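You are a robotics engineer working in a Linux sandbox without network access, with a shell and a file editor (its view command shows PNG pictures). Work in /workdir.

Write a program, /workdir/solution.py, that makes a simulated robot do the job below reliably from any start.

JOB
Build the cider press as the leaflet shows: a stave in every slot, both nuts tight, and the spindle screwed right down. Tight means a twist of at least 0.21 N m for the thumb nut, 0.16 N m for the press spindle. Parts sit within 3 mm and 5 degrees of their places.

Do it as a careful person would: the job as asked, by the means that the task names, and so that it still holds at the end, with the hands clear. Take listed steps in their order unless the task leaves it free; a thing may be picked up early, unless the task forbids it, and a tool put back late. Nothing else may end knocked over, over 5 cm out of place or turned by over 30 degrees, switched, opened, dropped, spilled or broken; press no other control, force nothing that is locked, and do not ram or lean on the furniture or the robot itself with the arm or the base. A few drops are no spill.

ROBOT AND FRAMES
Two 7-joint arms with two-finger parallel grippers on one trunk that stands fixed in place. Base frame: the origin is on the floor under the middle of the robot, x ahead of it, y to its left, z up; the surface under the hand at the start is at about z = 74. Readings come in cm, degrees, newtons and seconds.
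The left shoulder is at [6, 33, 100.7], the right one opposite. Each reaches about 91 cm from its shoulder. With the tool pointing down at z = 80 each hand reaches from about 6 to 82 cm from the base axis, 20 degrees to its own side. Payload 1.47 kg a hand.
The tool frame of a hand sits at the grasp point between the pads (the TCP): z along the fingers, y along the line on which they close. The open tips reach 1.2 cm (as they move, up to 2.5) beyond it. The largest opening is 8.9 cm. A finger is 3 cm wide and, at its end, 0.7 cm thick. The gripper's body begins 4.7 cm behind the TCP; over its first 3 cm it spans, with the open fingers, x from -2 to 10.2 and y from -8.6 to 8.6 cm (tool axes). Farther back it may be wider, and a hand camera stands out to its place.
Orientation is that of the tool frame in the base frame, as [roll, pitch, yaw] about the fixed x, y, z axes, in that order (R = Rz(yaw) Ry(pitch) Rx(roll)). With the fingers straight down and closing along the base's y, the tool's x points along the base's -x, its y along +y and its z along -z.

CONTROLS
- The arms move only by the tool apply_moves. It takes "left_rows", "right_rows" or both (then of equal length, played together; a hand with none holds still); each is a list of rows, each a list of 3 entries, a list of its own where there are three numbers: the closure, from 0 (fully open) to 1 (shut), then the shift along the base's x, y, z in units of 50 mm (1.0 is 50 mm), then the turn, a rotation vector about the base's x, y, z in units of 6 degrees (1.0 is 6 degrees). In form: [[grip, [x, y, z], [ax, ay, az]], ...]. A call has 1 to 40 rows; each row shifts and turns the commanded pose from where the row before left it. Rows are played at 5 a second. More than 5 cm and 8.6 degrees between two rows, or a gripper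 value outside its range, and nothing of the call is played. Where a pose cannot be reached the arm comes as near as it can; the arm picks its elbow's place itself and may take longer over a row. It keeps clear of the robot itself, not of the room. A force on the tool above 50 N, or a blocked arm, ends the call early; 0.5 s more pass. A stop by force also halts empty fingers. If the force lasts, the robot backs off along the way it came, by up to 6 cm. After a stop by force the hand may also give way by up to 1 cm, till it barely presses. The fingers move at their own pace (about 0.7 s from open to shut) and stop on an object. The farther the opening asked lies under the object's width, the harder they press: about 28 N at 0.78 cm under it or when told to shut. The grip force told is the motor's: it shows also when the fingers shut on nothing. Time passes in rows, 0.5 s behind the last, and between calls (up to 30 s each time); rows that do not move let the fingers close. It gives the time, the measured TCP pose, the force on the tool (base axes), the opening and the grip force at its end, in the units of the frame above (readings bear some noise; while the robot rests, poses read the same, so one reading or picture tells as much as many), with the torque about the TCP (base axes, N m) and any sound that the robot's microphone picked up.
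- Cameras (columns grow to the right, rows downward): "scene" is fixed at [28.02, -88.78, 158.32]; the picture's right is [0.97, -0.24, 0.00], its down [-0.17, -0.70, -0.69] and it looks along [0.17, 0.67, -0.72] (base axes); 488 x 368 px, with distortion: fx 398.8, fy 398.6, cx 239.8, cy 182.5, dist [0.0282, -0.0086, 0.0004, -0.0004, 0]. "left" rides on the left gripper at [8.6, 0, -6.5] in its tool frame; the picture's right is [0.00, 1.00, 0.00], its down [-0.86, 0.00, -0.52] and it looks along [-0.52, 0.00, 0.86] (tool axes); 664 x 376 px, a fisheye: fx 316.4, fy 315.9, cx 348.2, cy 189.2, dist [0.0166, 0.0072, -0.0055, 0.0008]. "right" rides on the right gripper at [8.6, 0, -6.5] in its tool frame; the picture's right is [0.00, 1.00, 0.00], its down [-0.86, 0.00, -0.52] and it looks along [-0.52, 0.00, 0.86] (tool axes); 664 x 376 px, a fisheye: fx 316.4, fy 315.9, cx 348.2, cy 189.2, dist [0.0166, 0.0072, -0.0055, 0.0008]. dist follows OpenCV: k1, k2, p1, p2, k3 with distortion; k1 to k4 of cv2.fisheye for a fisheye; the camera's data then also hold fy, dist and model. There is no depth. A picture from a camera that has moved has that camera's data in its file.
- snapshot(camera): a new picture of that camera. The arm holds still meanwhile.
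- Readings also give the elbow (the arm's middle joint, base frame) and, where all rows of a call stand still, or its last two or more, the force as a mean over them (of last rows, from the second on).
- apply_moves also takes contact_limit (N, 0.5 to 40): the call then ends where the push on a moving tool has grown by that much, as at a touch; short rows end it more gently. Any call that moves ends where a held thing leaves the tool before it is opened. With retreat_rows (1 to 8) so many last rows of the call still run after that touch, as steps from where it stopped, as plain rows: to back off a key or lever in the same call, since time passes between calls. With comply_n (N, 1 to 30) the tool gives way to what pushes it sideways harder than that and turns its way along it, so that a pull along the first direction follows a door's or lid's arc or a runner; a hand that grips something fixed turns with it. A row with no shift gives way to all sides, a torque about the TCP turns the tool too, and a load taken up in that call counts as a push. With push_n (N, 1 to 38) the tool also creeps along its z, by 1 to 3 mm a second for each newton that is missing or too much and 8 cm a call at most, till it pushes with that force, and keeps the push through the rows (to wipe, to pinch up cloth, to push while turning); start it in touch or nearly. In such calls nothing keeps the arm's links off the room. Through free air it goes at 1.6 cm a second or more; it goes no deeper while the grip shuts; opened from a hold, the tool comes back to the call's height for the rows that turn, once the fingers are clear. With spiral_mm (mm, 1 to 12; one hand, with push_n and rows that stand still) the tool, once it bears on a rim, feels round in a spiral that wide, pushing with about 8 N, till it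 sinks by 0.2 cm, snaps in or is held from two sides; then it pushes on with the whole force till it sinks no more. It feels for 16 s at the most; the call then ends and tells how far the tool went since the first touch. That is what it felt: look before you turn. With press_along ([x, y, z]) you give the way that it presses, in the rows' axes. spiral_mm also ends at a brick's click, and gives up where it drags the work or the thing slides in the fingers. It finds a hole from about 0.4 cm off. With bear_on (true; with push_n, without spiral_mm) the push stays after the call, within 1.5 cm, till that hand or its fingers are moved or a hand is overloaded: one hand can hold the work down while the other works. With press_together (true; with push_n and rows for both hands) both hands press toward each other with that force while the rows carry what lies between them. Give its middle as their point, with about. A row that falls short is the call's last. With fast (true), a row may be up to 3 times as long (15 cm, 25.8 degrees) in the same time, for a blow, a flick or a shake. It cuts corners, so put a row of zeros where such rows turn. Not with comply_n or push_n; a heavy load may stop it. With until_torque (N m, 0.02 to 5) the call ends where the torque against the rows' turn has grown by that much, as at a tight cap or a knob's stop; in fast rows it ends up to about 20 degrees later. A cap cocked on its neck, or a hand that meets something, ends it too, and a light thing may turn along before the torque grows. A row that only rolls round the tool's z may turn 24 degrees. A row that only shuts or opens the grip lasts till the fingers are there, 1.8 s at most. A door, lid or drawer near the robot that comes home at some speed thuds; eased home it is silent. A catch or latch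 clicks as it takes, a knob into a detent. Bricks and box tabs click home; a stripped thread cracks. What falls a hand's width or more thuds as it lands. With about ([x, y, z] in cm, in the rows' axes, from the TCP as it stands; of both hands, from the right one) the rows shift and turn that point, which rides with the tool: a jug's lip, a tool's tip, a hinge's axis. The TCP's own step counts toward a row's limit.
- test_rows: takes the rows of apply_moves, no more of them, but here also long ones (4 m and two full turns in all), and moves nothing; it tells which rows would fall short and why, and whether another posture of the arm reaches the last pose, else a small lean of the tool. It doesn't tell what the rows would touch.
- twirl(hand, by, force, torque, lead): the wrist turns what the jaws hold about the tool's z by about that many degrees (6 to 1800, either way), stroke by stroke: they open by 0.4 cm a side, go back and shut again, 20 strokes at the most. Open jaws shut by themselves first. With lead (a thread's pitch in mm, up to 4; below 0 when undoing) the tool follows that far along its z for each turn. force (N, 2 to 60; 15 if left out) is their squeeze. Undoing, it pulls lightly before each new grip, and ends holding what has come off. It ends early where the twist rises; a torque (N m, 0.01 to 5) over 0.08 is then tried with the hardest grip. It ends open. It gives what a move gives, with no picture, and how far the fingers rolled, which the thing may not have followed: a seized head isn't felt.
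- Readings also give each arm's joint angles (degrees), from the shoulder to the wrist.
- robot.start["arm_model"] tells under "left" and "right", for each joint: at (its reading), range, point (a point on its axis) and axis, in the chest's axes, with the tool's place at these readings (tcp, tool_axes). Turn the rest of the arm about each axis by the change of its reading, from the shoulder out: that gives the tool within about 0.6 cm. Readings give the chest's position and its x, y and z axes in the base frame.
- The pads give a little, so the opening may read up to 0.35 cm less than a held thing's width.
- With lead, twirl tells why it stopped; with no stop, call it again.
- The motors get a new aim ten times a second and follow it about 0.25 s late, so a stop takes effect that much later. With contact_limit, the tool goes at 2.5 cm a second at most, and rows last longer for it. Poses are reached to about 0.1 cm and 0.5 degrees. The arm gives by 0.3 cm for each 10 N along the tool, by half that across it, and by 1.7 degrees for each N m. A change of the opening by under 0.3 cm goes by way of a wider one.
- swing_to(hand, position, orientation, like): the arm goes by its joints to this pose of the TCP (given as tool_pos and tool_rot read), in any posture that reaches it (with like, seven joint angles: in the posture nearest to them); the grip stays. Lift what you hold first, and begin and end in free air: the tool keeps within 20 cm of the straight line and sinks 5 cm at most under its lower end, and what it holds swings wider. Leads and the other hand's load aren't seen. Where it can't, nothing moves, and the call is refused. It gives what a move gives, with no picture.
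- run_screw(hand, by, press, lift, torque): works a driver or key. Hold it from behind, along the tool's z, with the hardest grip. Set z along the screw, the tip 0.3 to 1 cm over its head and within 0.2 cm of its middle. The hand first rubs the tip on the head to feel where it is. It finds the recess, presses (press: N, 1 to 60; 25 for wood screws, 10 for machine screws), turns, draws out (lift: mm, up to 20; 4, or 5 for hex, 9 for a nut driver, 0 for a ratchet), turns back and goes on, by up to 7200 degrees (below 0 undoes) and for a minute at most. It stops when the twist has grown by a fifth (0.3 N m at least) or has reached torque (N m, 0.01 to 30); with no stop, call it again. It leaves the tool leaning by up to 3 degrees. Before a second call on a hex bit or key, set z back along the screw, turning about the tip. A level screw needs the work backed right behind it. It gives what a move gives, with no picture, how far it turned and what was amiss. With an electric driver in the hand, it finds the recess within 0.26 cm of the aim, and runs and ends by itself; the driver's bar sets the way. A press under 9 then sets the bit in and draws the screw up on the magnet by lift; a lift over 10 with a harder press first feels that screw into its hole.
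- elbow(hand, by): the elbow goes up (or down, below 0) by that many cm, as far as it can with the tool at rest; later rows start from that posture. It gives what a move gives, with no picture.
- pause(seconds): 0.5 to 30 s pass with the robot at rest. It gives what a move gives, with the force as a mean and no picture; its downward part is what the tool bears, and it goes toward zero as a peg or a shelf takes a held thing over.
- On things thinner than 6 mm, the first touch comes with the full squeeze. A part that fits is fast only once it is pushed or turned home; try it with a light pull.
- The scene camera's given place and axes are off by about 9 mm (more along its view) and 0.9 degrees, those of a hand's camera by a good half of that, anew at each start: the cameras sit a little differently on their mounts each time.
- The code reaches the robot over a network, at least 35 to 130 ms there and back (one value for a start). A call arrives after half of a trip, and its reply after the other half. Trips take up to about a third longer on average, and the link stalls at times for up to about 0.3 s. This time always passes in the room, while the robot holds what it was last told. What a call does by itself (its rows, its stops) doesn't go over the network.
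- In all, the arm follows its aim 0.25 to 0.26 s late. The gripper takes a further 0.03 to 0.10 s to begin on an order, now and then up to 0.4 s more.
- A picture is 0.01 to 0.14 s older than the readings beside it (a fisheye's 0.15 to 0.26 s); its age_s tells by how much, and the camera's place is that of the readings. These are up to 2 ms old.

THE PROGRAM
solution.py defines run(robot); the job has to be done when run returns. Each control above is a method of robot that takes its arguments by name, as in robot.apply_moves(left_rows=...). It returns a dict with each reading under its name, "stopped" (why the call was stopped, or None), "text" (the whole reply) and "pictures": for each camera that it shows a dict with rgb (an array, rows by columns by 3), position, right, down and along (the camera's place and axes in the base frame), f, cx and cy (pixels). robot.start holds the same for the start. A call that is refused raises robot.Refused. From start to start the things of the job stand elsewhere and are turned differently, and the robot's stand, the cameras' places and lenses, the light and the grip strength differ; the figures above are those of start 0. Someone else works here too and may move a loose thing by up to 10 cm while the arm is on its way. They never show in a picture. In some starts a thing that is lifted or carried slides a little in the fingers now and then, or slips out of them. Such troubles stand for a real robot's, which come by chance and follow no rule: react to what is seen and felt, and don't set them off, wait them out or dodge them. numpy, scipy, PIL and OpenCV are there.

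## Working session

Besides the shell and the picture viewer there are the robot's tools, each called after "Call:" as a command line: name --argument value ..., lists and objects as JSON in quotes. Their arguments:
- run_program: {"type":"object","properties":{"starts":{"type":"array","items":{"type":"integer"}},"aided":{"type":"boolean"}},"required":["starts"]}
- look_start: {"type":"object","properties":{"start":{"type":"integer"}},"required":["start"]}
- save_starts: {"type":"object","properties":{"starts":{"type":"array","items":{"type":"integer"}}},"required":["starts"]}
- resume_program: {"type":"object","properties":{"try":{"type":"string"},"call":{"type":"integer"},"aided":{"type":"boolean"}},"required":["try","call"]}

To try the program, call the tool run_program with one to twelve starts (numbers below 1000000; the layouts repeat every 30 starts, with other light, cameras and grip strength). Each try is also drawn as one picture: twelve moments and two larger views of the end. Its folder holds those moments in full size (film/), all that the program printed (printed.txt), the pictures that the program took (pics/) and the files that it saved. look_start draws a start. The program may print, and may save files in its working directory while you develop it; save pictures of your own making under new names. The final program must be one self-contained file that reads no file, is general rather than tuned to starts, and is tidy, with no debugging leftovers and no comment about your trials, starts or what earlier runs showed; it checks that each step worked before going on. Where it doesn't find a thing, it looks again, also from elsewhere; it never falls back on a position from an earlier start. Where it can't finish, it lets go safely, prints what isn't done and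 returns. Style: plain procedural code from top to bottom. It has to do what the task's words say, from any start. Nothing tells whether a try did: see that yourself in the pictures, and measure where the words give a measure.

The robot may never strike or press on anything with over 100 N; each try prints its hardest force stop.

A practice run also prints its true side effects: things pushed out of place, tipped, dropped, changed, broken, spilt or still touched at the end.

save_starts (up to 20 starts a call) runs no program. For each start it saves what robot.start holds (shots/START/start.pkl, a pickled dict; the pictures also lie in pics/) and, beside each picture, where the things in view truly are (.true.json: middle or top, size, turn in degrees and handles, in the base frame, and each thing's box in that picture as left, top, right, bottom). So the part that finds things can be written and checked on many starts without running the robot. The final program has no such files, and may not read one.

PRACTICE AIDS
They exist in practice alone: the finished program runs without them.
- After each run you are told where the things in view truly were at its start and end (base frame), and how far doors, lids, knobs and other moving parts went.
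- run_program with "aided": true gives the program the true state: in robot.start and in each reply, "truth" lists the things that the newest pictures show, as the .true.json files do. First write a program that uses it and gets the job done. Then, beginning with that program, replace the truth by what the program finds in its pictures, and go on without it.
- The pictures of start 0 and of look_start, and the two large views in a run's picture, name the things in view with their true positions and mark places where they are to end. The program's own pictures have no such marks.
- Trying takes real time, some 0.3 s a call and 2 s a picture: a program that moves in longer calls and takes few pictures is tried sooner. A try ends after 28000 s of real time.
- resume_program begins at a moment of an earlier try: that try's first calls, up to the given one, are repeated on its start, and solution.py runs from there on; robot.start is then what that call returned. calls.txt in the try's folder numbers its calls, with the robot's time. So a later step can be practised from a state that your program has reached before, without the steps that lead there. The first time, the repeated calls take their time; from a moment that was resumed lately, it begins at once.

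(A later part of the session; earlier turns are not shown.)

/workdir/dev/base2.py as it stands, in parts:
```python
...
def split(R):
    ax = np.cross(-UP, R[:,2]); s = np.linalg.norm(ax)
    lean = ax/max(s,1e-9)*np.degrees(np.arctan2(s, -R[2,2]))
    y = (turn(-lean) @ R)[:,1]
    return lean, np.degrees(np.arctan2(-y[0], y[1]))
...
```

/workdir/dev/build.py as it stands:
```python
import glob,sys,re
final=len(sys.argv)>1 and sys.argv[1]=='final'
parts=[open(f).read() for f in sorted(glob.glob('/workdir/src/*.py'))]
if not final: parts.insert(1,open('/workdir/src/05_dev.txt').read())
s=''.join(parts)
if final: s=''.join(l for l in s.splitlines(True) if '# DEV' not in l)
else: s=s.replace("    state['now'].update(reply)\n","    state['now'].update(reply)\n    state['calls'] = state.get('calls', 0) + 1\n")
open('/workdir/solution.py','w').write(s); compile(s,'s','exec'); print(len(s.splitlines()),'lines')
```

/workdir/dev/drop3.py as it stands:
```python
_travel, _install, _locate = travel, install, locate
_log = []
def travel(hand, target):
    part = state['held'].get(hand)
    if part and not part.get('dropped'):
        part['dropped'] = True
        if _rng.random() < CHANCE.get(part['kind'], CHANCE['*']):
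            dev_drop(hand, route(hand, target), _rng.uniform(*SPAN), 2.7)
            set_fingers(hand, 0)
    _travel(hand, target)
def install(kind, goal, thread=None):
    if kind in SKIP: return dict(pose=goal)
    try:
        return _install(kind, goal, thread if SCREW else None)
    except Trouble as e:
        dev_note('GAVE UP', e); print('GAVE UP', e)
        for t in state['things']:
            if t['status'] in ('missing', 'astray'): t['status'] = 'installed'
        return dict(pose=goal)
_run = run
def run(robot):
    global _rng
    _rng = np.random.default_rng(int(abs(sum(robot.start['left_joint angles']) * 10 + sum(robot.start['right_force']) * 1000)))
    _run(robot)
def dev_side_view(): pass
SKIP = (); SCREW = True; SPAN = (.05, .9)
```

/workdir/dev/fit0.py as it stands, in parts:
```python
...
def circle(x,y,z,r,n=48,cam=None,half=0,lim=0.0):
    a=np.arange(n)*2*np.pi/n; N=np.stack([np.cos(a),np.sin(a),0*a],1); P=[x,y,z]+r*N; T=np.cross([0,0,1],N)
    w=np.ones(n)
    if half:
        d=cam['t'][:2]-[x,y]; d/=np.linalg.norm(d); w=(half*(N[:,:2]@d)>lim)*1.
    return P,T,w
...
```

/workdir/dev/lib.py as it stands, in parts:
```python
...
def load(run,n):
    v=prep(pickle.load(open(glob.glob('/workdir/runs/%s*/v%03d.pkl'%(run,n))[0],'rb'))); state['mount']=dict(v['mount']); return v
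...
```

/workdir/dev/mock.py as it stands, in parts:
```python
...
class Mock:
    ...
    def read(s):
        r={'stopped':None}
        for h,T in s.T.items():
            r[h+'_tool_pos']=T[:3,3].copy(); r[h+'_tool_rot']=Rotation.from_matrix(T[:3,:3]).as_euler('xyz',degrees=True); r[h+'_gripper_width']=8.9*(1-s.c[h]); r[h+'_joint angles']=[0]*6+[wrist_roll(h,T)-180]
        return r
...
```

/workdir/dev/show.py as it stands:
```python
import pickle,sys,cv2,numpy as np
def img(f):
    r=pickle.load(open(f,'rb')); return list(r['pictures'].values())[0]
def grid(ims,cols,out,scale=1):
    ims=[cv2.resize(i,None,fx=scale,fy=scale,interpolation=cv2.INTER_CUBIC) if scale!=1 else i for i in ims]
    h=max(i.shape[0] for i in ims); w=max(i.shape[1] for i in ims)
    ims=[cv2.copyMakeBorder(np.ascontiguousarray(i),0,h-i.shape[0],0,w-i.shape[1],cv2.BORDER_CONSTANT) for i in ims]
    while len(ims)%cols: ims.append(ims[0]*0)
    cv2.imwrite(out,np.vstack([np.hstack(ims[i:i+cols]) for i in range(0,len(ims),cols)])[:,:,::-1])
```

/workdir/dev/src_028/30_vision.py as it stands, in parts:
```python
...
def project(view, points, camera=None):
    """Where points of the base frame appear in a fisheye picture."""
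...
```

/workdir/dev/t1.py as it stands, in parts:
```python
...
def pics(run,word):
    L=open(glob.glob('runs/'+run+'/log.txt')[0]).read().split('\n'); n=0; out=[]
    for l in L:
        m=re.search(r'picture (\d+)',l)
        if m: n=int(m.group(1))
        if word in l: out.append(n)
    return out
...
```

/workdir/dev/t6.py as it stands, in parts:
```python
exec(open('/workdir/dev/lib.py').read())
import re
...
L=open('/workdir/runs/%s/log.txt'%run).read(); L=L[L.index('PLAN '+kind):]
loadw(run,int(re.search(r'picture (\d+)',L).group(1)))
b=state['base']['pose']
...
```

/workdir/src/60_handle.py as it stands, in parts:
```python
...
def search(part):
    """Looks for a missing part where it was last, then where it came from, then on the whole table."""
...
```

Call:
run_program --starts '[180,181,182,198,199,201,203,204,205,206,207,209]'

```text
start 180: the program ran to its end; ended at 700 s after 318 calls; force stops 0; side effects: none; picture: runs/029_start180/film.png
truly, at the start (base frame, cm): oak stave middle [38.9, 17.7, 79.8], turned -78.0 degrees; oak stave middle [39.8, 13.8, 79.8], turned -78.0 degrees; oak stave middle [40.6, 9.9, 79.8], turned -78.0 degrees; oak stave middle [44.6, 19.0, 79.8], turned -78.0 degrees; oak stave middle [45.4, 15.1, 79.8], turned -78.0 degrees; oak stave middle [46.3, 11.1, 79.8], turned -78.0 degrees; oak stave middle [40.8, -30.4, 79.8], turned -83.0 degrees; oak stave middle [41.3, -34.3, 79.8], turned -83.0 degrees; oak stave middle [41.8, -38.3, 79.8], turned -83.0 degrees; oak stave middle [46.6, -29.6, 79.8], turned -83.0 degrees; oak stave middle [47.1, -33.6, 79.8], turned -83.0 degrees; oak stave middle [47.5, -37.6, 79.8], turned -83.0 degrees; pressing plate middle [49.9, -54.0, 77.0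], turned -99.0 degrees; spacer block middle [56.7, -28.3, 75.5], turned 168.0 degrees; iron thrust block middle [34.8, -35.8, 75.6], turned -171.0 degrees; basket hoop middle [62.3, 14.9, 75.0], turned -119.0 degrees
truly, at the end (base frame, cm): oak stave middle [38.9, 17.7, 79.8], turned -78.0 degrees; oak stave middle [39.8, 13.8, 79.8], turned -78.0 degrees; oak stave middle [40.6, 9.9, 79.8], turned -78.0 degrees; oak stave middle [44.6, 19.0, 79.8], turned -78.0 degrees; oak stave middle [45.4, 15.1, 79.8], turned -78.0 degrees; oak stave middle [45.6, 11.0, 79.8], turned -78.0 degrees; oak stave middle [40.8, -30.4, 79.8], turned -83.0 degrees; oak stave middle [41.3, -34.3, 79.8], turned -83.0 degrees; oak stave middle [41.8, -38.3, 79.8], turned -83.0 degrees; oak stave middle [46.6, -29.6, 79.8], turned -83.0 degrees; oak stave middle [47.1, -33.6, 79.8], turned -83.0 degrees; oak stave middle [47.5, -37.6, 79.8], turned -83.0 degrees; pressing plate middle [53.6, -10.0, 81.8], turned -38.0 degrees; spacer block middle [53.6, -10.0, 81.7], turned -162.0 degrees; iron thrust block middle [53.5, -10.0, 84.8], turned -141.0 degrees; basket hoop middle [62.3, 14.9, 75.0], turned -119.0 degrees
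Trying again, as the beam has slipped out of the fingers.
Trying again, as the nut has slipped out of the fingers.
Trying again, as the nut has slipped out of the fingers.
GAVE UP no hand can bring the nut to its place
Trying again, as the spindle has slipped out of the fingers.
GAVE UP no hand can bring the spindle to its place
The press is built.

start 181: the program ran to its end; ended at 850 s after 413 calls; force stops 0; side effects: none; picture: runs/029_start181/film.png
truly, at the start (base frame, cm): oak stave middle [48.2, 32.2, 79.8], turned -122.0 degrees; oak stave middle [46.1, 28.8, 79.8], turned -122.0 degrees; oak stave middle [44.0, 25.4, 79.8], turned -122.0 degrees; oak stave middle [53.1, 29.2, 79.8], turned -122.0 degrees; oak stave middle [51.0, 25.8, 79.8], turned -122.0 degrees; oak stave middle [48.9, 22.3, 79.8], turned -122.0 degrees; oak stave middle [49.1, -12.6, 79.8], turned -99.0 degrees; oak stave middle [48.5, -16.6, 79.8], turned -99.0 degrees; oak stave middle [47.9, -20.5, 79.8], turned -99.0 degrees; oak stave middle [54.9, -13.5, 79.8], turned -99.0 degrees; oak stave middle [54.2, -17.5, 79.8], turned -99.0 degrees; oak stave middle [53.6, -21.4, 79.8], turned -99.0 degrees; pressing plate middle [47.4, -34.1, 77.0], turned 167.0 degrees; spacer block middle [70.0, -21.6, 75.5], turned -94.0 degrees; iron thrust block middle [58.8, -35.1, 75.6], turned -170.0 degrees; basket hoop middle [68.4, 28.3, 75.0], turned 147.0 degrees
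truly, at the end (base frame, cm): oak stave middle [48.2, 32.2, 79.8], turned -122.0 degrees; oak stave middle [46.1, 28.8, 79.8], turned -122.0 degrees; oak stave middle [44.0, 25.4, 79.8], turned -122.0 degrees; oak stave middle [53.1, 29.2, 79.8], turned -122.0 degrees; oak stave middle [51.0, 25.8, 79.8], turned -122.0 degrees; oak stave middle [48.9, 22.3, 79.8], turned -122.0 degrees; oak stave middle [49.1, -12.6, 79.8], turned -99.0 degrees; oak stave middle [48.5, -16.6, 79.8], turned -99.0 degrees; oak stave middle [47.9, -20.5, 79.8], turned -99.0 degrees; oak stave middle [54.9, -13.5, 79.8], turned -99.0 degrees; oak stave middle [54.2, -17.5, 79.8], turned -99.0 degrees; oak stave middle [53.6, -21.4, 79.8], turned -99.0 degrees; pressing plate middle [58.4, 5.0, 81.8], turned -162.0 degrees; spacer block middle [58.4, 5.0, 81.7], turned 99.0 degrees; iron thrust block middle [58.4, 5.0, 84.8], turned -117.0 degrees; basket hoop middle [68.4, 28.3, 75.0], turned 147.0 degrees
Trying again, as the spacer has slipped out of the fingers.
Trying again, as the thrust block has slipped out of the fingers.
Trying again, as the nut has slipped out of the fingers.
Trying again, as the nut has slipped out of the fingers.
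Trying again, as the spindle has slipped out of the fingers.
The press is built.

start 182: the program ran to its end; ended at 816 s after 400 calls; force stops 0; side effects: none; picture: runs/029_start182/film.png
truly, at the start (base frame, cm): oak stave middle [32.6, 19.8, 79.8], turned -90.0 degrees; oak stave middle [32.7, 15.8, 79.8], turned -90.0 degrees; oak stave middle [32.7, 11.8, 79.8], turned -90.0 degrees; oak stave middle [38.4, 19.8, 79.8], turned -90.0 degrees; oak stave middle [38.5, 15.8, 79.8], turned -90.0 degrees; oak stave middle [38.5, 11.8, 79.8], turned -90.0 degrees; oak stave middle [36.5, -32.3, 79.8], turned -70.0 degrees; oak stave middle [37.8, -36.1, 79.8], turned -70.0 degrees; oak stave middle [39.2, -39.9, 79.8], turned -70.0 degrees; oak stave middle [41.9, -30.4, 79.8], turned -70.0 degrees; oak stave middle [43.3, -34.2, 79.8], turned -70.0 degrees; oak stave middle [44.6, -37.9, 79.8], turned -70.0 degrees; pressing plate middle [59.4, -29.2, 77.0], turned -49.0 degrees; spacer block middle [72.9, -44.4, 75.5], turned -64.0 degrees; iron thrust block middle [29.6, -31.7, 75.6], turned -107.0 degrees; basket hoop middle [52.6, 11.1, 75.0], turned 31.0 degrees
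truly, at the end (base frame, cm): oak stave middle [32.6, 19.8, 79.8], turned -90.0 degrees; oak stave middle [32.7, 15.8, 79.8], turned -90.0 degrees; oak stave middle [32.7, 11.8, 79.8], turned -90.0 degrees; oak stave middle [38.4, 19.8, 79.8], turned -90.0 degrees; oak stave middle [38.5, 15.8, 79.8], turned -90.0 degrees; oak stave middle [38.5, 11.8, 79.8], turned -90.0 degrees; oak stave middle [36.5, -32.3, 79.8], turned -70.0 degrees; oak stave middle [37.8, -36.1, 79.8], turned -70.0 degrees; oak stave middle [39.2, -39.9, 79.8], turned -70.0 degrees; oak stave middle [41.9, -30.4, 79.8], turned -70.0 degrees; oak stave middle [43.3, -34.2, 79.8], turned -70.0 degrees; oak stave middle [44.6, -37.9, 79.8], turned -70.0 degrees; pressing plate middle [48.5, -10.0, 81.8], turned -19.0 degrees; spacer block middle [48.5, -10.0, 81.7], turned -83.0 degrees; iron thrust block middle [48.6, -10.0, 84.8], turned -105.0 degrees; basket hoop middle [52.6, 11.1, 75.0], turned 31.0 degrees
Trying again, as the spacer has slipped out of the fingers.
Trying again, as the thrust block has slipped out of the fingers.
Trying again, as the nut has slipped out of the fingers.
Trying again, as the nut has slipped out of the fingers.
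Trying again, as the spindle has slipped out of the fingers.
The press is built.

start 198: the program ran to its end; ended at 2115 s after 1273 calls; force stops 0; side effects: none; picture: runs/029_start198/film.png
truly, at the start (base frame, cm): oak stave middle [32.8, 22.4, 79.8], turned -73.0 degrees; oak stave middle [34.0, 18.6, 79.8], turned -73.0 degrees; oak stave middle [35.2, 14.8, 79.8], turned -73.0 degrees; oak stave middle [38.3, 24.1, 79.8], turned -73.0 degrees; oak stave middle [39.5, 20.3, 79.8], turned -73.0 degrees; oak stave middle [40.7, 16.5, 79.8], turned -73.0 degrees; oak stave middle [27.8, -25.6, 79.8], turned -78.0 degrees; oak stave middle [28.6, -29.5, 79.8], turned -78.0 degrees; oak stave middle [29.4, -33.5, 79.8], turned -78.0 degrees; oak stave middle [33.5, -24.4, 79.8], turned -78.0 degrees; oak stave middle [34.3, -28.4, 79.8], turned -78.0 degrees; oak stave middle [35.1, -32.3, 79.8], turned -78.0 degrees; pressing plate middle [27.3, -4.7, 77.1], turned -106.0 degrees; spacer block middle [47.6, -30.3, 75.5], turned -33.0 degrees; iron thrust block middle [53.3, -18.7, 75.6], turned 155.0 degrees; basket hoop middle [55.8, 20.6, 75.0], turned -83.0 degrees
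truly, at the end (base frame, cm): oak stave middle [31.6, 20.7, 79.8], turned -40.0 degrees; oak stave middle [35.2, 16.5, 80.1], turned -38.0 degrees; oak stave middle [38.1, 16.1, 79.8], turned -40.0 degrees; oak stave middle [35.6, 25.7, 79.8], turned -40.0 degrees; oak stave middle [38.2, 22.5, 79.8], turned -40.0 degrees; oak stave middle [41.8, 20.5, 79.8], turned -40.0 degrees; oak stave middle [27.8, -25.6, 79.8], turned -78.0 degrees; oak stave middle [28.6, -29.5, 79.8], turned -78.0 degrees; oak stave middle [29.4, -33.5, 79.8], turned -78.0 degrees; oak stave middle [33.5, -24.4, 79.8], turned -78.0 degrees; oak stave middle [34.3, -28.4, 79.8], turned -78.0 degrees; oak stave middle [35.1, -32.3, 79.8], turned -78.0 degrees; pressing plate middle [43.4, -5.0, 81.8], turned -147.0 degrees; spacer block middle [43.4, -5.0, 81.7], turned 158.0 degrees; iron thrust block middle [43.3, -5.1, 84.8], turned -175.0 degrees; basket hoop middle [55.8, 20.6, 75.0], turned -83.0 degrees
Trying again, as the plate has slipped out of the fingers.
Trying again, as the spacer has slipped out of the fingers.
Trying again, as the beam has slipped out of the fingers.
Trying again, as the nut is not where it was.
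Trying again, as the nut has slipped out of the fingers.
Trying again, as the nut has slipped out of the fingers.
Trying again, as the spindle has slipped out of the fingers.
Trying again, as the spindle does not go into its place.
Trying again, as the spindle does not go into its place.
Trying again, as the spindle does not go into its place.
Trying again, as the spindle does not go into its place.
Trying again, as the spindle does not go into its place.
Trying again, as the spindle does not go into its place.
Trying again, as the spindle does not go into its place.
Trying again, as the spindle does not go into its place.
Trying again, as the spindle does not go into its place.
Trying again, as the spindle does not go into its place.
Trying again, as the spindle does not go into its place.
Trying again, as the spindle does not go into its place.
Trying again, as the spindle does not go into its place.
Trying again, as the spindle does not go into its place.
Trying again, as the spindle does not go into its place.
Trying again, as the spindle does not go into its place.
Trying again, as the spindle does not go into its place.
Trying again, as the spindle does not go into its place.
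Trying again, as the spindle does not go into its place.
Trying again, as the spindle does not go into its place.
Trying again, as the spindle does not go into its place.
Trying again, as the spindle does not go into its place.
GAVE UP the spindle is not in its place after many tries
The press is built.

start 199: the program ran to its end; ended at 1131 s after 528 calls; force stops 0; side effects: none; picture: runs/029_start199/film.png
truly, at the start (base frame, cm): oak stave middle [50.7, 29.8, 79.8], turned -125.0 degrees; oak stave middle [48.4, 26.5, 79.8], turned -125.0 degrees; oak stave middle [46.1, 23.3, 79.8], turned -125.0 degrees; oak stave middle [55.4, 26.5, 79.8], turned -125.0 degrees; oak stave middle [53.1, 23.2, 79.8], turned -125.0 degrees; oak stave middle [50.8, 19.9, 79.8], turned -125.0 degrees; oak stave middle [50.9, -18.9, 79.8], turned -74.0 degrees; oak stave middle [52.0, -22.8, 79.8], turned -74.0 degrees; oak stave middle [53.1, -26.6, 79.8], turned -74.0 degrees; oak stave middle [56.5, -17.3, 79.8], turned -74.0 degrees; oak stave middle [57.6, -21.2, 79.8], turned -74.0 degrees; oak stave middle [58.7, -25.0, 79.8], turned -74.0 degrees; pressing plate middle [71.7, -16.7, 77.0], turned -92.0 degrees; spacer block middle [48.2, -2.5, 75.5], turned -147.0 degrees; iron thrust block middle [64.1, -33.8, 75.6], turned -29.0 degrees; basket hoop middle [73.3, 30.5, 75.0], turned 13.0 degrees
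truly, at the end (base frame, cm): oak stave middle [50.7, 29.8, 79.8], turned -125.0 degrees; oak stave middle [48.4, 26.5, 79.8], turned -125.0 degrees; oak stave middle [46.1, 23.3, 79.8], turned -125.0 degrees; oak stave middle [55.4, 26.5, 79.8], turned -125.0 degrees; oak stave middle [53.1, 23.2, 79.8], turned -125.0 degrees; oak stave middle [50.8, 19.9, 79.8], turned -125.0 degrees; oak stave middle [50.9, -18.9, 79.8], turned -74.0 degrees; oak stave middle [52.0, -22.8, 79.8], turned -74.0 degrees; oak stave middle [53.1, -26.6, 79.8], turned -74.0 degrees; oak stave middle [56.5, -17.3, 79.8], turned -74.0 degrees; oak stave middle [57.6, -21.2, 79.8], turned -74.0 degrees; oak stave middle [58.7, -25.0, 79.8], turned -74.0 degrees; pressing plate middle [63.6, 5.1, 81.8], turned -76.0 degrees; spacer block middle [52.5, 1.6, 75.5], turned -121.0 degrees; iron thrust block middle [63.6, 5.1, 84.4], turned -24.0 degrees; basket hoop middle [73.3, 30.4, 75.0], turned 13.0 degrees
Trying again, as the spacer has slipped out of the fingers.
GAVE UP no hand can bring the spacer to its place
Trying again, as the thrust block has slipped out of the fingers.
Trying again, as the beam has slipped out of the fingers.
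Trying again, as the nut has slipped out of the fingers.
Trying again, as the nut has slipped out of the fingers.
Trying again, as the spindle has slipped out of the fingers.
GAVE UP no hand can bring the spindle to its place
The press is built.

start 201: the program ran to its end; ended at 1145 s after 551 calls; force stops 0; side effects: none; picture: runs/029_start201/film.png
truly, at the start (base frame, cm): oak stave middle [37.4, 24.7, 79.8], turned -108.0 degrees; oak stave middle [36.2, 20.9, 79.8], turned -108.0 degrees; oak stave middle [35.0, 17.1, 79.8], turned -108.0 degrees; oak stave middle [42.9, 22.9, 79.8], turned -108.0 degrees; oak stave middle [41.7, 19.1, 79.8], turned -108.0 degrees; oak stave middle [40.5, 15.3, 79.8], turned -108.0 degrees; oak stave middle [41.8, -17.5, 79.8], turned -110.0 degrees; oak stave middle [40.5, -21.3, 79.8], turned -110.0 degrees; oak stave middle [39.1, -25.0, 79.8], turned -110.0 degrees; oak stave middle [47.3, -19.5, 79.8], turned -110.0 degrees; oak stave middle [45.9, -23.3, 79.8], turned -110.0 degrees; oak stave middle [44.6, -27.0, 79.8], turned -110.0 degrees; pressing plate middle [33.7, -3.5, 77.1], turned -146.0 degrees; spacer block middle [28.9, -16.5, 75.5], turned -71.0 degrees; iron thrust block middle [49.0, -41.8, 75.6], turned -29.0 degrees; basket hoop middle [56.4, 21.8, 75.0], turned -109.0 degrees
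truly, at the end (base frame, cm): oak stave middle [37.4, 24.7, 79.8], turned -108.0 degrees; oak stave middle [36.2, 20.9, 79.8], turned -108.0 degrees; oak stave middle [34.9, 17.1, 79.8], turned -108.0 degrees; oak stave middle [42.9, 22.9, 79.8], turned -108.0 degrees; oak stave middle [41.7, 19.1, 79.8], turned -108.0 degrees; oak stave middle [40.5, 15.3, 79.8], turned -108.0 degrees; oak stave middle [41.7, -17.5, 79.8], turned -111.0 degrees; oak stave middle [40.3, -21.2, 79.8], turned -111.0 degrees; oak stave middle [38.8, -24.9, 79.8], turned -113.0 degrees; oak stave middle [47.1, -19.7, 79.8], turned -112.0 degrees; oak stave middle [45.6, -23.4, 79.8], turned -112.0 degrees; oak stave middle [44.1, -27.1, 79.8], turned -112.0 degrees; pressing plate middle [48.4, 0.1, 81.8], turned -43.0 degrees; spacer block middle [48.4, 0.1, 81.7], turned -56.0 degrees; iron thrust block middle [48.4, 0.0, 84.8], turned -78.0 degrees; basket hoop middle [56.4, 21.8, 75.0], turned -109.0 degrees
Trying again, as the plate has slipped out of the fingers.
Trying again, as the plate has slipped out of the fingers.
Trying again, as the thrust block has slipped out of the fingers.
Trying again, as the beam has slipped out of the fingers.
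Trying again, as the nut has slipped out of the fingers.
Trying again, as the nut has slipped out of the fingers.
Trying again, as the nut has slipped out of the fingers.
GAVE UP no hand can bring the nut to its place
Trying again, as the spindle has slipped out of the fingers.
The press is built.

start 203: the program ran to its end; ended at 1258 s after 616 calls; force stops 0; side effects: none; picture: runs/029_start203/film.png
truly, at the start (base frame, cm): oak stave middle [40.7, 27.6, 79.8], turned -78.0 degrees; oak stave middle [41.5, 23.7, 79.8], turned -78.0 degrees; oak stave middle [42.3, 19.8, 79.8], turned -78.0 degrees; oak stave middle [46.4, 28.8, 79.8], turned -78.0 degrees; oak stave middle [47.2, 24.8, 79.8], turned -78.0 degrees; oak stave middle [48.0, 20.9, 79.8], turned -78.0 degrees; oak stave middle [36.0, -12.3, 79.8], turned -87.0 degrees; oak stave middle [36.2, -16.3, 79.8], turned -87.0 degrees; oak stave middle [36.4, -20.3, 79.8], turned -87.0 degrees; oak stave middle [41.8, -12.0, 79.8], turned -87.0 degrees; oak stave middle [42.0, -16.0, 79.8], turned -87.0 degrees; oak stave middle [42.2, -20.0, 79.8], turned -87.0 degrees; pressing plate middle [54.1, -16.3, 77.0], turned -90.0 degrees; spacer block middle [59.7, -25.9, 75.5], turned 179.0 degrees; iron thrust block middle [73.7, -28.5, 75.6], turned -24.0 degrees; basket hoop middle [61.0, 18.0, 75.0], turned -94.0 degrees
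truly, at the end (base frame, cm): oak stave middle [40.7, 27.6, 79.8], turned -78.0 degrees; oak stave middle [41.5, 23.7, 79.8], turned -78.0 degrees; oak stave middle [42.3, 19.8, 79.8], turned -78.0 degrees; oak stave middle [46.4, 28.8, 79.8], turned -78.0 degrees; oak stave middle [47.2, 24.8, 79.8], turned -78.0 degrees; oak stave middle [48.0, 20.9, 79.8], turned -78.0 degrees; oak stave middle [36.0, -12.3, 79.8], turned -87.0 degrees; oak stave middle [36.2, -16.3, 79.8], turned -87.0 degrees; oak stave middle [36.4, -20.3, 79.8], turned -87.0 degrees; oak stave middle [41.8, -12.0, 79.8], turned -87.0 degrees; oak stave middle [42.0, -16.0, 79.8], turned -87.0 degrees; oak stave middle [42.2, -20.0, 79.8], turned -87.0 degrees; pressing plate middle [48.6, 0.1, 81.8], turned -9.0 degrees; spacer block middle [48.7, 0.1, 81.7], turned 180.0 degrees; iron thrust block middle [48.7, 0.1, 84.8], turned 87.0 degrees; basket hoop middle [61.0, 18.0, 75.0], turned -94.0 degrees
Trying again, as the plate has slipped out of the fingers.
Trying again, as the thrust block has slipped out of the fingers.
Trying again, as the beam is not where it was.
Trying again, as the nut has slipped out of the fingers.
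Trying again, as the nut has slipped out of the fingers.
Trying again, as the spindle is not where it was.
Trying again, as the spindle has slipped out of the fingers.
GAVE UP no hand can bring the spindle to its place
The press is built.

start 204: the program ran to its end; ended at 1882 s after 964 calls; force stops 0; side effects: none; picture: runs/029_start204/film.png
truly, at the start (base frame, cm): oak stave middle [36.0, 14.3, 79.8], turned -83.0 degrees; oak stave middle [36.4, 10.4, 79.8], turned -83.0 degrees; oak stave middle [36.9, 6.4, 79.8], turned -83.0 degrees; oak stave middle [41.7, 15.0, 79.8], turned -83.0 degrees; oak stave middle [42.2, 11.1, 79.8], turned -83.0 degrees; oak stave middle [42.7, 7.1, 79.8], turned -83.0 degrees; oak stave middle [38.0, -20.4, 79.8], turned -80.0 degrees; oak stave middle [38.7, -24.3, 79.8], turned -80.0 degrees; oak stave middle [39.4, -28.2, 79.8], turned -80.0 degrees; oak stave middle [43.7, -19.4, 79.8], turned -80.0 degrees; oak stave middle [44.4, -23.3, 79.8], turned -80.0 degrees; oak stave middle [45.1, -27.2, 79.8], turned -80.0 degrees; pressing plate middle [58.3, -22.6, 77.0], turned -79.0 degrees; spacer block middle [41.4, -42.4, 75.5], turned 115.0 degrees; iron thrust block middle [64.2, -49.9, 75.6], turned 131.0 degrees; basket hoop middle [59.0, 25.8, 75.0], turned 171.0 degrees
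truly, at the end (base frame, cm): oak stave middle [36.0, 14.3, 79.8], turned -83.0 degrees; oak stave middle [36.4, 10.4, 79.8], turned -83.0 degrees; oak stave middle [36.9, 6.4, 79.8], turned -83.0 degrees; oak stave middle [41.7, 15.0, 79.8], turned -83.0 degrees; oak stave middle [42.2, 11.1, 79.8], turned -83.0 degrees; oak stave middle [42.7, 7.1, 79.8], turned -83.0 degrees; oak stave middle [38.0, -20.4, 79.8], turned -80.0 degrees; oak stave middle [38.7, -24.3, 79.8], turned -80.0 degrees; oak stave middle [39.4, -28.2, 79.8], turned -80.0 degrees; oak stave middle [43.7, -19.4, 79.8], turned -80.0 degrees; oak stave middle [44.4, -23.3, 79.8], turned -80.0 degrees; oak stave middle [45.1, -27.2, 79.8], turned -80.0 degrees; pressing plate middle [48.6, -5.0, 81.8], turned -36.0 degrees; spacer block middle [48.6, -5.0, 81.7], turned 131.0 degrees; iron thrust block middle [48.7, -5.0, 84.8], turned -40.0 degrees; basket hoop middle [59.0, 25.8, 75.0], turned 172.0 degrees
Trying again, as the plate is not where it was.
Trying again, as the thrust block has slipped out of the fingers.
Trying again, as the thrust block does not go into its place.
Trying again, as the thrust block is not where it was.
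Trying again, as the thrust block does not go into its place.
Trying again, as the thrust block does not go into its place.
Trying again, as the thrust block is not where it was.
Trying again, as the thrust block does not go into its place.
Trying again, as the thrust block does not go into its place.
Trying again, as the thrust block is not where it was.
Trying again, as the beam has slipped out of the fingers.
Trying again, as the nut has slipped out of the fingers.
Trying again, as the nut has slipped out of the fingers.
Trying again, as the spindle has slipped out of the fingers.
The press is built.

start 205: the program ran to its end; ended at 1115 s after 563 calls; force stops 0; side effects: none; picture: runs/029_start205/film.png
truly, at the start (base frame, cm): oak stave middle [41.5, 23.9, 79.8], turned -119.0 degrees; oak stave middle [39.6, 20.4, 79.8], turned -119.0 degrees; oak stave middle [37.6, 16.9, 79.8], turned -119.0 degrees; oak stave middle [46.6, 21.1, 79.8], turned -119.0 degrees; oak stave middle [44.7, 17.6, 79.8], turned -119.0 degrees; oak stave middle [42.7, 14.1, 79.8], turned -119.0 degrees; oak stave middle [39.3, -19.5, 79.8], turned -82.0 degrees; oak stave middle [39.8, -23.5, 79.8], turned -82.0 degrees; oak stave middle [40.4, -27.4, 79.8], turned -82.0 degrees; oak stave middle [45.0, -18.7, 79.8], turned -82.0 degrees; oak stave middle [45.6, -22.7, 79.8], turned -82.0 degrees; oak stave middle [46.1, -26.7, 79.8], turned -82.0 degrees; pressing plate middle [66.2, -5.4, 77.0], turned 140.0 degrees; spacer block middle [52.7, -39.8, 75.5], turned 19.0 degrees; iron thrust block middle [40.9, -41.9, 75.6], turned 31.0 degrees; basket hoop middle [63.4, 14.4, 75.0], turned 18.0 degrees
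truly, at the end (base frame, cm): oak stave middle [41.5, 23.9, 79.8], turned -119.0 degrees; oak stave middle [39.6, 20.4, 79.8], turned -119.0 degrees; oak stave middle [37.6, 16.9, 79.8], turned -119.0 degrees; oak stave middle [46.6, 21.1, 79.8], turned -119.0 degrees; oak stave middle [44.7, 17.6, 79.8], turned -119.0 degrees; oak stave middle [42.7, 14.1, 79.8], turned -119.0 degrees; oak stave middle [39.3, -19.5, 79.8], turned -82.0 degrees; oak stave middle [39.8, -23.5, 79.8], turned -82.0 degrees; oak stave middle [40.4, -27.4, 79.8], turned -82.0 degrees; oak stave middle [45.0, -18.7, 79.8], turned -82.0 degrees; oak stave middle [45.6, -22.7, 79.8], turned -82.0 degrees; oak stave middle [46.1, -26.7, 79.8], turned -82.0 degrees; pressing plate middle [53.0, -4.3, 81.8], turned -9.0 degrees; spacer block middle [53.0, -4.2, 81.7], turned 63.0 degrees; iron thrust block middle [53.0, -4.2, 84.8], turned 82.0 degrees; basket hoop middle [67.3, 19.8, 75.0], turned 18.0 degrees
Trying again, as the spacer has slipped out of the fingers.
Trying again, as the thrust block has slipped out of the fingers.
Trying again, as the beam has slipped out of the fingers.
GAVE UP no hand can bring the beam to its place
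Trying again, as the nut has slipped out of the fingers.
Trying again, as the nut has slipped out of the fingers.
Trying again, as the nut has slipped out of the fingers.
Trying again, as the spindle has slipped out of the fingers.
GAVE UP the spindle is nowhere to be seen
The press is built.

start 206: the program ran to its end; ended at 982 s after 483 calls; force stops 0; side effects: none; picture: runs/029_start206/film.png
truly, at the start (base frame, cm): oak stave middle [42.4, 26.1, 79.8], turned -126.0 degrees; oak stave middle [40.0, 22.9, 79.8], turned -126.0 degrees; oak stave middle [37.7, 19.6, 79.8], turned -126.0 degrees; oak stave middle [47.1, 22.7, 79.8], turned -126.0 degrees; oak stave middle [44.7, 19.5, 79.8], turned -126.0 degrees; oak stave middle [42.4, 16.2, 79.8], turned -126.0 degrees; oak stave middle [47.6, -18.0, 79.8], turned -85.0 degrees; oak stave middle [47.9, -22.0, 79.8], turned -85.0 degrees; oak stave middle [48.3, -26.0, 79.8], turned -85.0 degrees; oak stave middle [53.4, -17.5, 79.8], turned -85.0 degrees; oak stave middle [53.7, -21.5, 79.8], turned -85.0 degrees; oak stave middle [54.0, -25.5, 79.8], turned -85.0 degrees; pressing plate middle [64.8, 0.6, 77.0], turned -150.0 degrees; spacer block middle [49.2, -38.2, 75.5], turned 35.0 degrees; iron thrust block middle [63.4, -14.4, 75.6], turned 28.0 degrees; basket hoop middle [69.7, 23.1, 75.0], turned -87.0 degrees
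truly, at the end (base frame, cm): oak stave middle [42.4, 26.1, 79.8], turned -126.0 degrees; oak stave middle [40.0, 22.9, 79.8], turned -126.0 degrees; oak stave middle [37.7, 19.6, 79.8], turned -126.0 degrees; oak stave middle [47.1, 22.7, 79.8], turned -126.0 degrees; oak stave middle [44.7, 19.5, 79.8], turned -126.0 degrees; oak stave middle [42.4, 16.2, 79.8], turned -126.0 degrees; oak stave middle [47.6, -18.0, 79.8], turned -85.0 degrees; oak stave middle [47.9, -22.0, 79.8], turned -85.0 degrees; oak stave middle [48.3, -26.0, 79.8], turned -85.0 degrees; oak stave middle [53.4, -17.5, 79.8], turned -85.0 degrees; oak stave middle [53.7, -21.5, 79.8], turned -85.0 degrees; oak stave middle [54.0, -25.5, 79.8], turned -85.0 degrees; pressing plate middle [53.5, 0.0, 81.8], turned 114.0 degrees; spacer block middle [53.5, 0.1, 81.7], turned 35.0 degrees; iron thrust block middle [53.6, 0.0, 84.8], turned -115.0 degrees; basket hoop middle [69.7, 23.1, 75.0], turned -87.0 degrees
Trying again, as the plate has slipped out of the fingers.
Trying again, as the spacer has slipped out of the fingers.
Trying again, as the thrust block has slipped out of the fingers.
Trying again, as the nut has slipped out of the fingers.
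Trying again, as the nut has slipped out of the fingers.
Trying again, as the spindle has slipped out of the fingers.
GAVE UP no hand can bring the spindle to its place
The press is built.

start 207: the program crashed; ended at 566 s after 271 calls; force stops 0; side effects: none; picture: runs/029_start207/film.png
truly, at the start (base frame, cm): oak stave middle [39.0, 24.0, 79.8], turned -93.0 degrees; oak stave middle [38.8, 20.0, 79.8], turned -93.0 degrees; oak stave middle [38.6, 16.0, 79.8], turned -93.0 degrees; oak stave middle [44.8, 23.7, 79.8], turned -93.0 degrees; oak stave middle [44.6, 19.7, 79.8], turned -93.0 degrees; oak stave middle [44.4, 15.7, 79.8], turned -93.0 degrees; oak stave middle [42.2, -18.7, 79.8], turned -106.0 degrees; oak stave middle [41.1, -22.5, 79.8], turned -106.0 degrees; oak stave middle [40.0, -26.4, 79.8], turned -106.0 degrees; oak stave middle [47.8, -20.3, 79.8], turned -106.0 degrees; oak stave middle [46.7, -24.2, 79.8], turned -106.0 degrees; oak stave middle [45.6, -28.0, 79.8], turned -106.0 degrees; pressing plate middle [61.2, -11.0, 77.0], turned -63.0 degrees; spacer block middle [41.8, -38.4, 75.5], turned 175.0 degrees; iron thrust block middle [57.6, -24.1, 75.6], turned 126.0 degrees; basket hoop middle [61.0, 21.0, 75.0], turned -85.0 degrees
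truly, at the end (base frame, cm): oak stave middle [38.9, 24.0, 79.8], turned -93.0 degrees; oak stave middle [38.6, 20.0, 79.8], turned -93.0 degrees; oak stave middle [38.4, 16.0, 79.8], turned -93.0 degrees; oak stave middle [44.7, 23.6, 79.8], turned -93.0 degrees; oak stave middle [44.4, 19.7, 79.8], turned -93.0 degrees; oak stave middle [44.2, 15.7, 79.8], turned -93.0 degrees; oak stave middle [42.2, -18.7, 79.8], turned -106.0 degrees; oak stave middle [41.1, -22.5, 79.8], turned -106.0 degrees; oak stave middle [40.0, -26.4, 79.8], turned -106.0 degrees; oak stave middle [47.8, -20.3, 79.8], turned -106.0 degrees; oak stave middle [46.7, -24.2, 79.8], turned -106.0 degrees; oak stave middle [45.6, -28.0, 79.8], turned -106.0 degrees; pressing plate middle [48.4, 0.0, 81.8], turned -33.0 degrees; spacer block middle [48.4, 0.0, 81.7], turned -23.0 degrees; iron thrust block middle [48.4, 0.0, 84.8], turned 142.0 degrees; basket hoop middle [61.2, 21.1, 75.0], turned -85.0 degrees
Trying again, as the spacer has slipped out of the fingers.
Trying again, as the spacer has slipped out of the fingers.
Trying again, as the beam has slipped out of the fingers.
GAVE UP no hand can bring the beam to its place
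Trying again, as the nut has slipped out of the fingers.
Trying again, as the nut has slipped out of the fingers.
GAVE UP no hand can bring the nut to its place
Traceback (most recent call last):
  File "solution.py", line 1620, in run
    _run(robot)
    ~~~~^^^^^^^
  File "solution.py", line 1549, in run
    build(undone)
    ~~~~~^^^^^^^^
  File "solution.py", line 1519, in build
    install('nut', base @ shift(0, side * POST, 18), (TABLE + 17.2, .125, .3))
    ~~~~~~~^^^^^^^^^^^^^^^^^^^^^^^^^^^^^^^^^^^^^^^^^^^^^^^^^^^^^^^^^^^^^^^^^^^
  File "solution.py", line 1610, in install
    return _install(kind, goal, thread if SCREW else None)
  File "solution.py", line 1489, in install
    carry(choose(loose, goal))
          ~~~~~~^^^^^^^^^^^^^
  File "solution.py", line 1188, in choose
    kind = parts[0]['kind']
           ~~~~~^^^
IndexError: list index out of range

start 209: the program ran to its end; ended at 1229 s after 560 calls; force stops 0; side effects: none; picture: runs/029_start209/film.png
truly, at the start (base frame, cm): oak stave middle [26.3, 16.5, 79.8], turned -66.0 degrees; oak stave middle [27.9, 12.8, 79.8], turned -66.0 degrees; oak stave middle [29.6, 9.2, 79.8], turned -66.0 degrees; oak stave middle [31.6, 18.8, 79.8], turned -66.0 degrees; oak stave middle [33.2, 15.2, 79.8], turned -66.0 degrees; oak stave middle [34.9, 11.5, 79.8], turned -66.0 degrees; oak stave middle [30.8, -19.3, 79.8], turned -64.0 degrees; oak stave middle [32.6, -22.9, 79.8], turned -64.0 degrees; oak stave middle [34.3, -26.5, 79.8], turned -64.0 degrees; oak stave middle [36.0, -16.7, 79.8], turned -64.0 degrees; oak stave middle [37.8, -20.3, 79.8], turned -64.0 degrees; oak stave middle [39.5, -23.9, 79.8], turned -64.0 degrees; pressing plate middle [57.9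, -10.5, 77.0], turned 178.0 degrees; spacer block middle [22.8, -23.5, 75.5], turned 53.0 degrees; iron thrust block middle [46.1, -34.5, 75.6], turned -17.0 degrees; basket hoop middle [53.0, 21.9, 75.0], turned 118.0 degrees
truly, at the end (base frame, cm): oak stave middle [26.3, 16.5, 79.8], turned -66.0 degrees; oak stave middle [27.9, 12.8, 79.8], turned -66.0 degrees; oak stave middle [29.6, 9.2, 79.8], turned -66.0 degrees; oak stave middle [31.6, 18.8, 79.8], turned -66.0 degrees; oak stave middle [33.2, 15.2, 79.8], turned -66.0 degrees; oak stave middle [34.9, 11.5, 79.8], turned -66.0 degrees; oak stave middle [30.8, -19.3, 79.8], turned -64.0 degrees; oak stave middle [32.6, -22.9, 79.8], turned -64.0 degrees; oak stave middle [34.3, -26.5, 79.8], turned -64.0 degrees; oak stave middle [36.0, -16.7, 79.8], turned -64.0 degrees; oak stave middle [37.8, -20.3, 79.8], turned -64.0 degrees; oak stave middle [39.5, -23.9, 79.8], turned -64.0 degrees; pressing plate middle [43.5, -0.1, 81.8], turned 164.0 degrees; spacer block middle [43.5, -0.1, 81.7], turned 150.0 degrees; iron thrust block middle [43.4, 0.0, 84.8], turned -31.0 degrees; basket hoop middle [53.0, 21.9, 75.0], turned 118.0 degrees
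Trying again, as the plate has slipped out of the fingers.
Trying again, as the spacer is not where it was.
Trying again, as the spacer has slipped out of the fingers.
Trying again, as the thrust block has slipped out of the fingers.
Trying again, as the beam has slipped out of the fingers.
Trying again, as the nut has slipped out of the fingers.
Trying again, as the nut has slipped out of the fingers.
GAVE UP no hand can bring the nut to its place
Trying again, as the spindle is not where it was.
Trying again, as the spindle has slipped out of the fingers.
The press is built.
```

```bash
cd /workdir && python3 dev/build.py; for s in 180 199 201 203 205 206 207 209; do echo "== $s"; grep -E "DEV DROP|locate|PLAN|GAVE|review|MISHAP|check" runs/029_start$s/log.txt | grep -B4 "GAVE" | cut -c1-150; done
```

```text
1555 lines
== 180
[231 499s] PLAN nut left 2.3 2.9 1.6 lead 0.6 leans [10, 10] [ 53.5  -20.4   92.     0.     0.   135.02]
[242 522s] DEV DROP at [ 53.28  -1.08  98.07 171.8  -43.31  13.97] 19 24
[243 523s] MISHAP the nut has slipped out of the fingers
[261 553s] locate nut 0.68 [54.12 -4.62 88.75] tilt 45.7
[261 553s] GAVE UP no hand can bring the nut to its place
--
[275 609s] DEV DROP at [  62.01  -15.32   88.25 -179.77   -2.82   -0.47] 7 12
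[276 611s] MISHAP the spindle has slipped out of the fingers
[294 637s] locate spindle 0.58 [ 75.2  -13.25  76.72] tilt 71.2
[314 681s] locate spindle 0.65 [ 75.19 -13.27  76.79] tilt 70.4
[314 681s] GAVE UP no hand can bring the spindle to its place
== 199
[93 199s] PLAN spacer right 1.0 4.8 1.6 lead 4.7 leans [10, 10] [  63.58    5.01   80.23   -0.     -0.   -150.  ]
[104 218s] DEV DROP at [  57.24    2.61   87.03 -170.78  -45.75  -15.28] 4 9
[105 219s] MISHAP the spacer has slipped out of the fingers
[123 244s] locate spacer 0.84 [52.54  1.61 75.57] tilt 178.9
[123 244s] GAVE UP no hand can bring the spacer to its place
--
[493 1052s] PLAN spindle right 2.0 4.86 1.6 lead 3.4 leans [10, 10] [  63.5     5.     88.25   -0.     -0.   -120.  ]
[504 1075s] DEV DROP at [  64.73    2.59  101.3  -155.05  -81.56  -12.95] 22 27
[505 1076s] MISHAP the spindle has slipped out of the fingers
[524 1108s] locate spindle 0.62 [69.56 -1.22 80.53] tilt 23.5
[524 1108s] GAVE UP no hand can bring the spindle to its place
== 201
[474 935s] locate nut 0.79 [45.39 18.11 74.55] tilt 178.5
[474 935s] review hoop 2.4 0.88
[474 935s] PLAN nut left 1.1 2.9 1.6 lead 0.6 leans [10, 10] [ 48.5   10.4   92.     0.     0.   150.06]
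[491 994s] check nut 0.88 [-0.03  0.02  0.    0.    0.    0.  ]
[491 994s] GAVE UP no hand can bring the nut to its place
== 203
[585 1187s] PLAN spindle right 1.1 4.86 1.6 lead 3.4 leans [2, 0] [  48.49   -0.     88.25   -0.     -0.   -119.98]
[593 1214s] DEV DROP at [  60.82  -20.66   83.95 -165.26  -71.      1.11] 11 16
[594 1215s] MISHAP the spindle has slipped out of the fingers
[612 1239s] locate spindle 0.71 [ 60.36 -29.66  76.59] tilt 71.0
[612 1239s] GAVE UP no hand can bring the spindle to its place
== 205
[235 477s] PLAN beam left 1.2 3.6 1.6 lead 3.6 leans [0, 0] [53.5  -5.01 89.    0.    0.   90.03]
[249 506s] DEV DROP at [  55.49    0.13   96.86  140.88 -111.46   -0.05] 18 23
[250 508s] MISHAP the beam has slipped out of the fingers
[269 533s] locate beam 0.89 [58.01  7.09 76.06] tilt 108.5
[269 533s] GAVE UP no hand can bring the beam to its place
--
[479 949s] locate spindle 0.21 [53.34 -4.92 95.12] tilt 1.0
[498 980s] locate spindle 0.18 [53.38 -4.96 95.31] tilt 1.6
[531 1036s] locate spindle 0.3 [55.91 -7.59 85.17] tilt 27.8
[560 1094s] locate spindle 0.27 [55.9  -7.62 84.96] tilt 28.4
[560 1094s] GAVE UP the spindle is nowhere to be seen
== 206
[404 807s] locate spindle 0.0 [58.16 -9.9  95.92] tilt 0.3
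[434 862s] locate spindle 0.24 [58.14 -9.85 95.78] tilt 0.9
[463 920s] locate spindle 0.72 [ 59.02 -10.55  76.75] tilt 72.1
[479 958s] locate spindle 0.63 [ 58.99 -10.58  76.81] tilt 70.7
[479 958s] GAVE UP no hand can bring the spindle to its place
== 207
[193 403s] DEV DROP at [  51.32   14.14   97.03 -160.65   80.8     0.21] 15 20
[194 404s] MISHAP the beam has slipped out of the fingers
[213 430s] locate beam 0.9 [51.43 20.08 75.11] tilt 0.8
[213 430s] review hoop 2.4 0.42
[213 430s] GAVE UP no hand can bring the beam to its place
--
[253 541s] MISHAP the nut has slipped out of the fingers
[271 566s] locate nut 0.69 [47.66 17.41 75.34] tilt 21.4
[271 566s] review hoop 2.3 0.43
[271 566s] review nut 2.6 0.55
[271 566s] GAVE UP no hand can bring the nut to its place
== 209
[403 866s] locate nut 0.21 [47.93  2.35 93.64] tilt 6.4
[420 901s] locate nut 0.0 [48.    2.35 93.6 ] tilt 1.5
[453 964s] locate nut 0.89 [67.89  8.88 75.27] tilt 26.9
[469 1009s] locate nut 0.92 [67.91  8.83 75.27] tilt 27.1
[469 1009s] GAVE UP no hand can bring the nut to its place
```

```bash
cd /workdir && cat > dev/gave.py <<'E'
exec(open('/workdir/dev/lib.py').read())
import re
def dev_note(*a): pass
ims=[]; cases=[]
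for d in sorted(glob.glob('/workdir/runs/%s_start*'%sys.argv[1])):
    run=d.split('/')[-1]; pics=[]
    for l in open(d+'/log.txt'):
        m=re.search(r'picture (\d+)',l)
        if m: pics.append(int(m.group(1)))
        if '] locate' in l: last=l; lp=list(pics[-5:])
        if 'GAVE' in l or 'TROUBLE' in l:
            c=np.array([float(x) for x in last.split('[')[2].split(']')[0].split()])
            for n in lp[0],lp[2]:
                v=load(run,n); p=project(v,c); h=130
                m=np.clip(p,[h,h],[664-h,376-h]).astype(int)-h
                im=v['rgb'][m[1]:m[1]+2*h,m[0]:m[0]+2*h].copy(); im=np.clip(255*(im/255)**.7,0,255).astype(np.uint8)
                cv2.circle(im,tuple((p-m).astype(int)),3,(0,255,255),1)
                cv2.putText(im,'%s %s'%(run[9:],last.split()[3]),(3,14),0,.5,(255,255,255),1); ims.append(im)
            cases.append((run,last.split('locate ')[1].split(' 0.')[0],lp,c))
grid(ims,6,'/tmp/gave.png'); pickle.dump(cases,open('/tmp/cases.pkl','wb'))
E
python3 dev/gave.py 029
```

```text
(no output)
```

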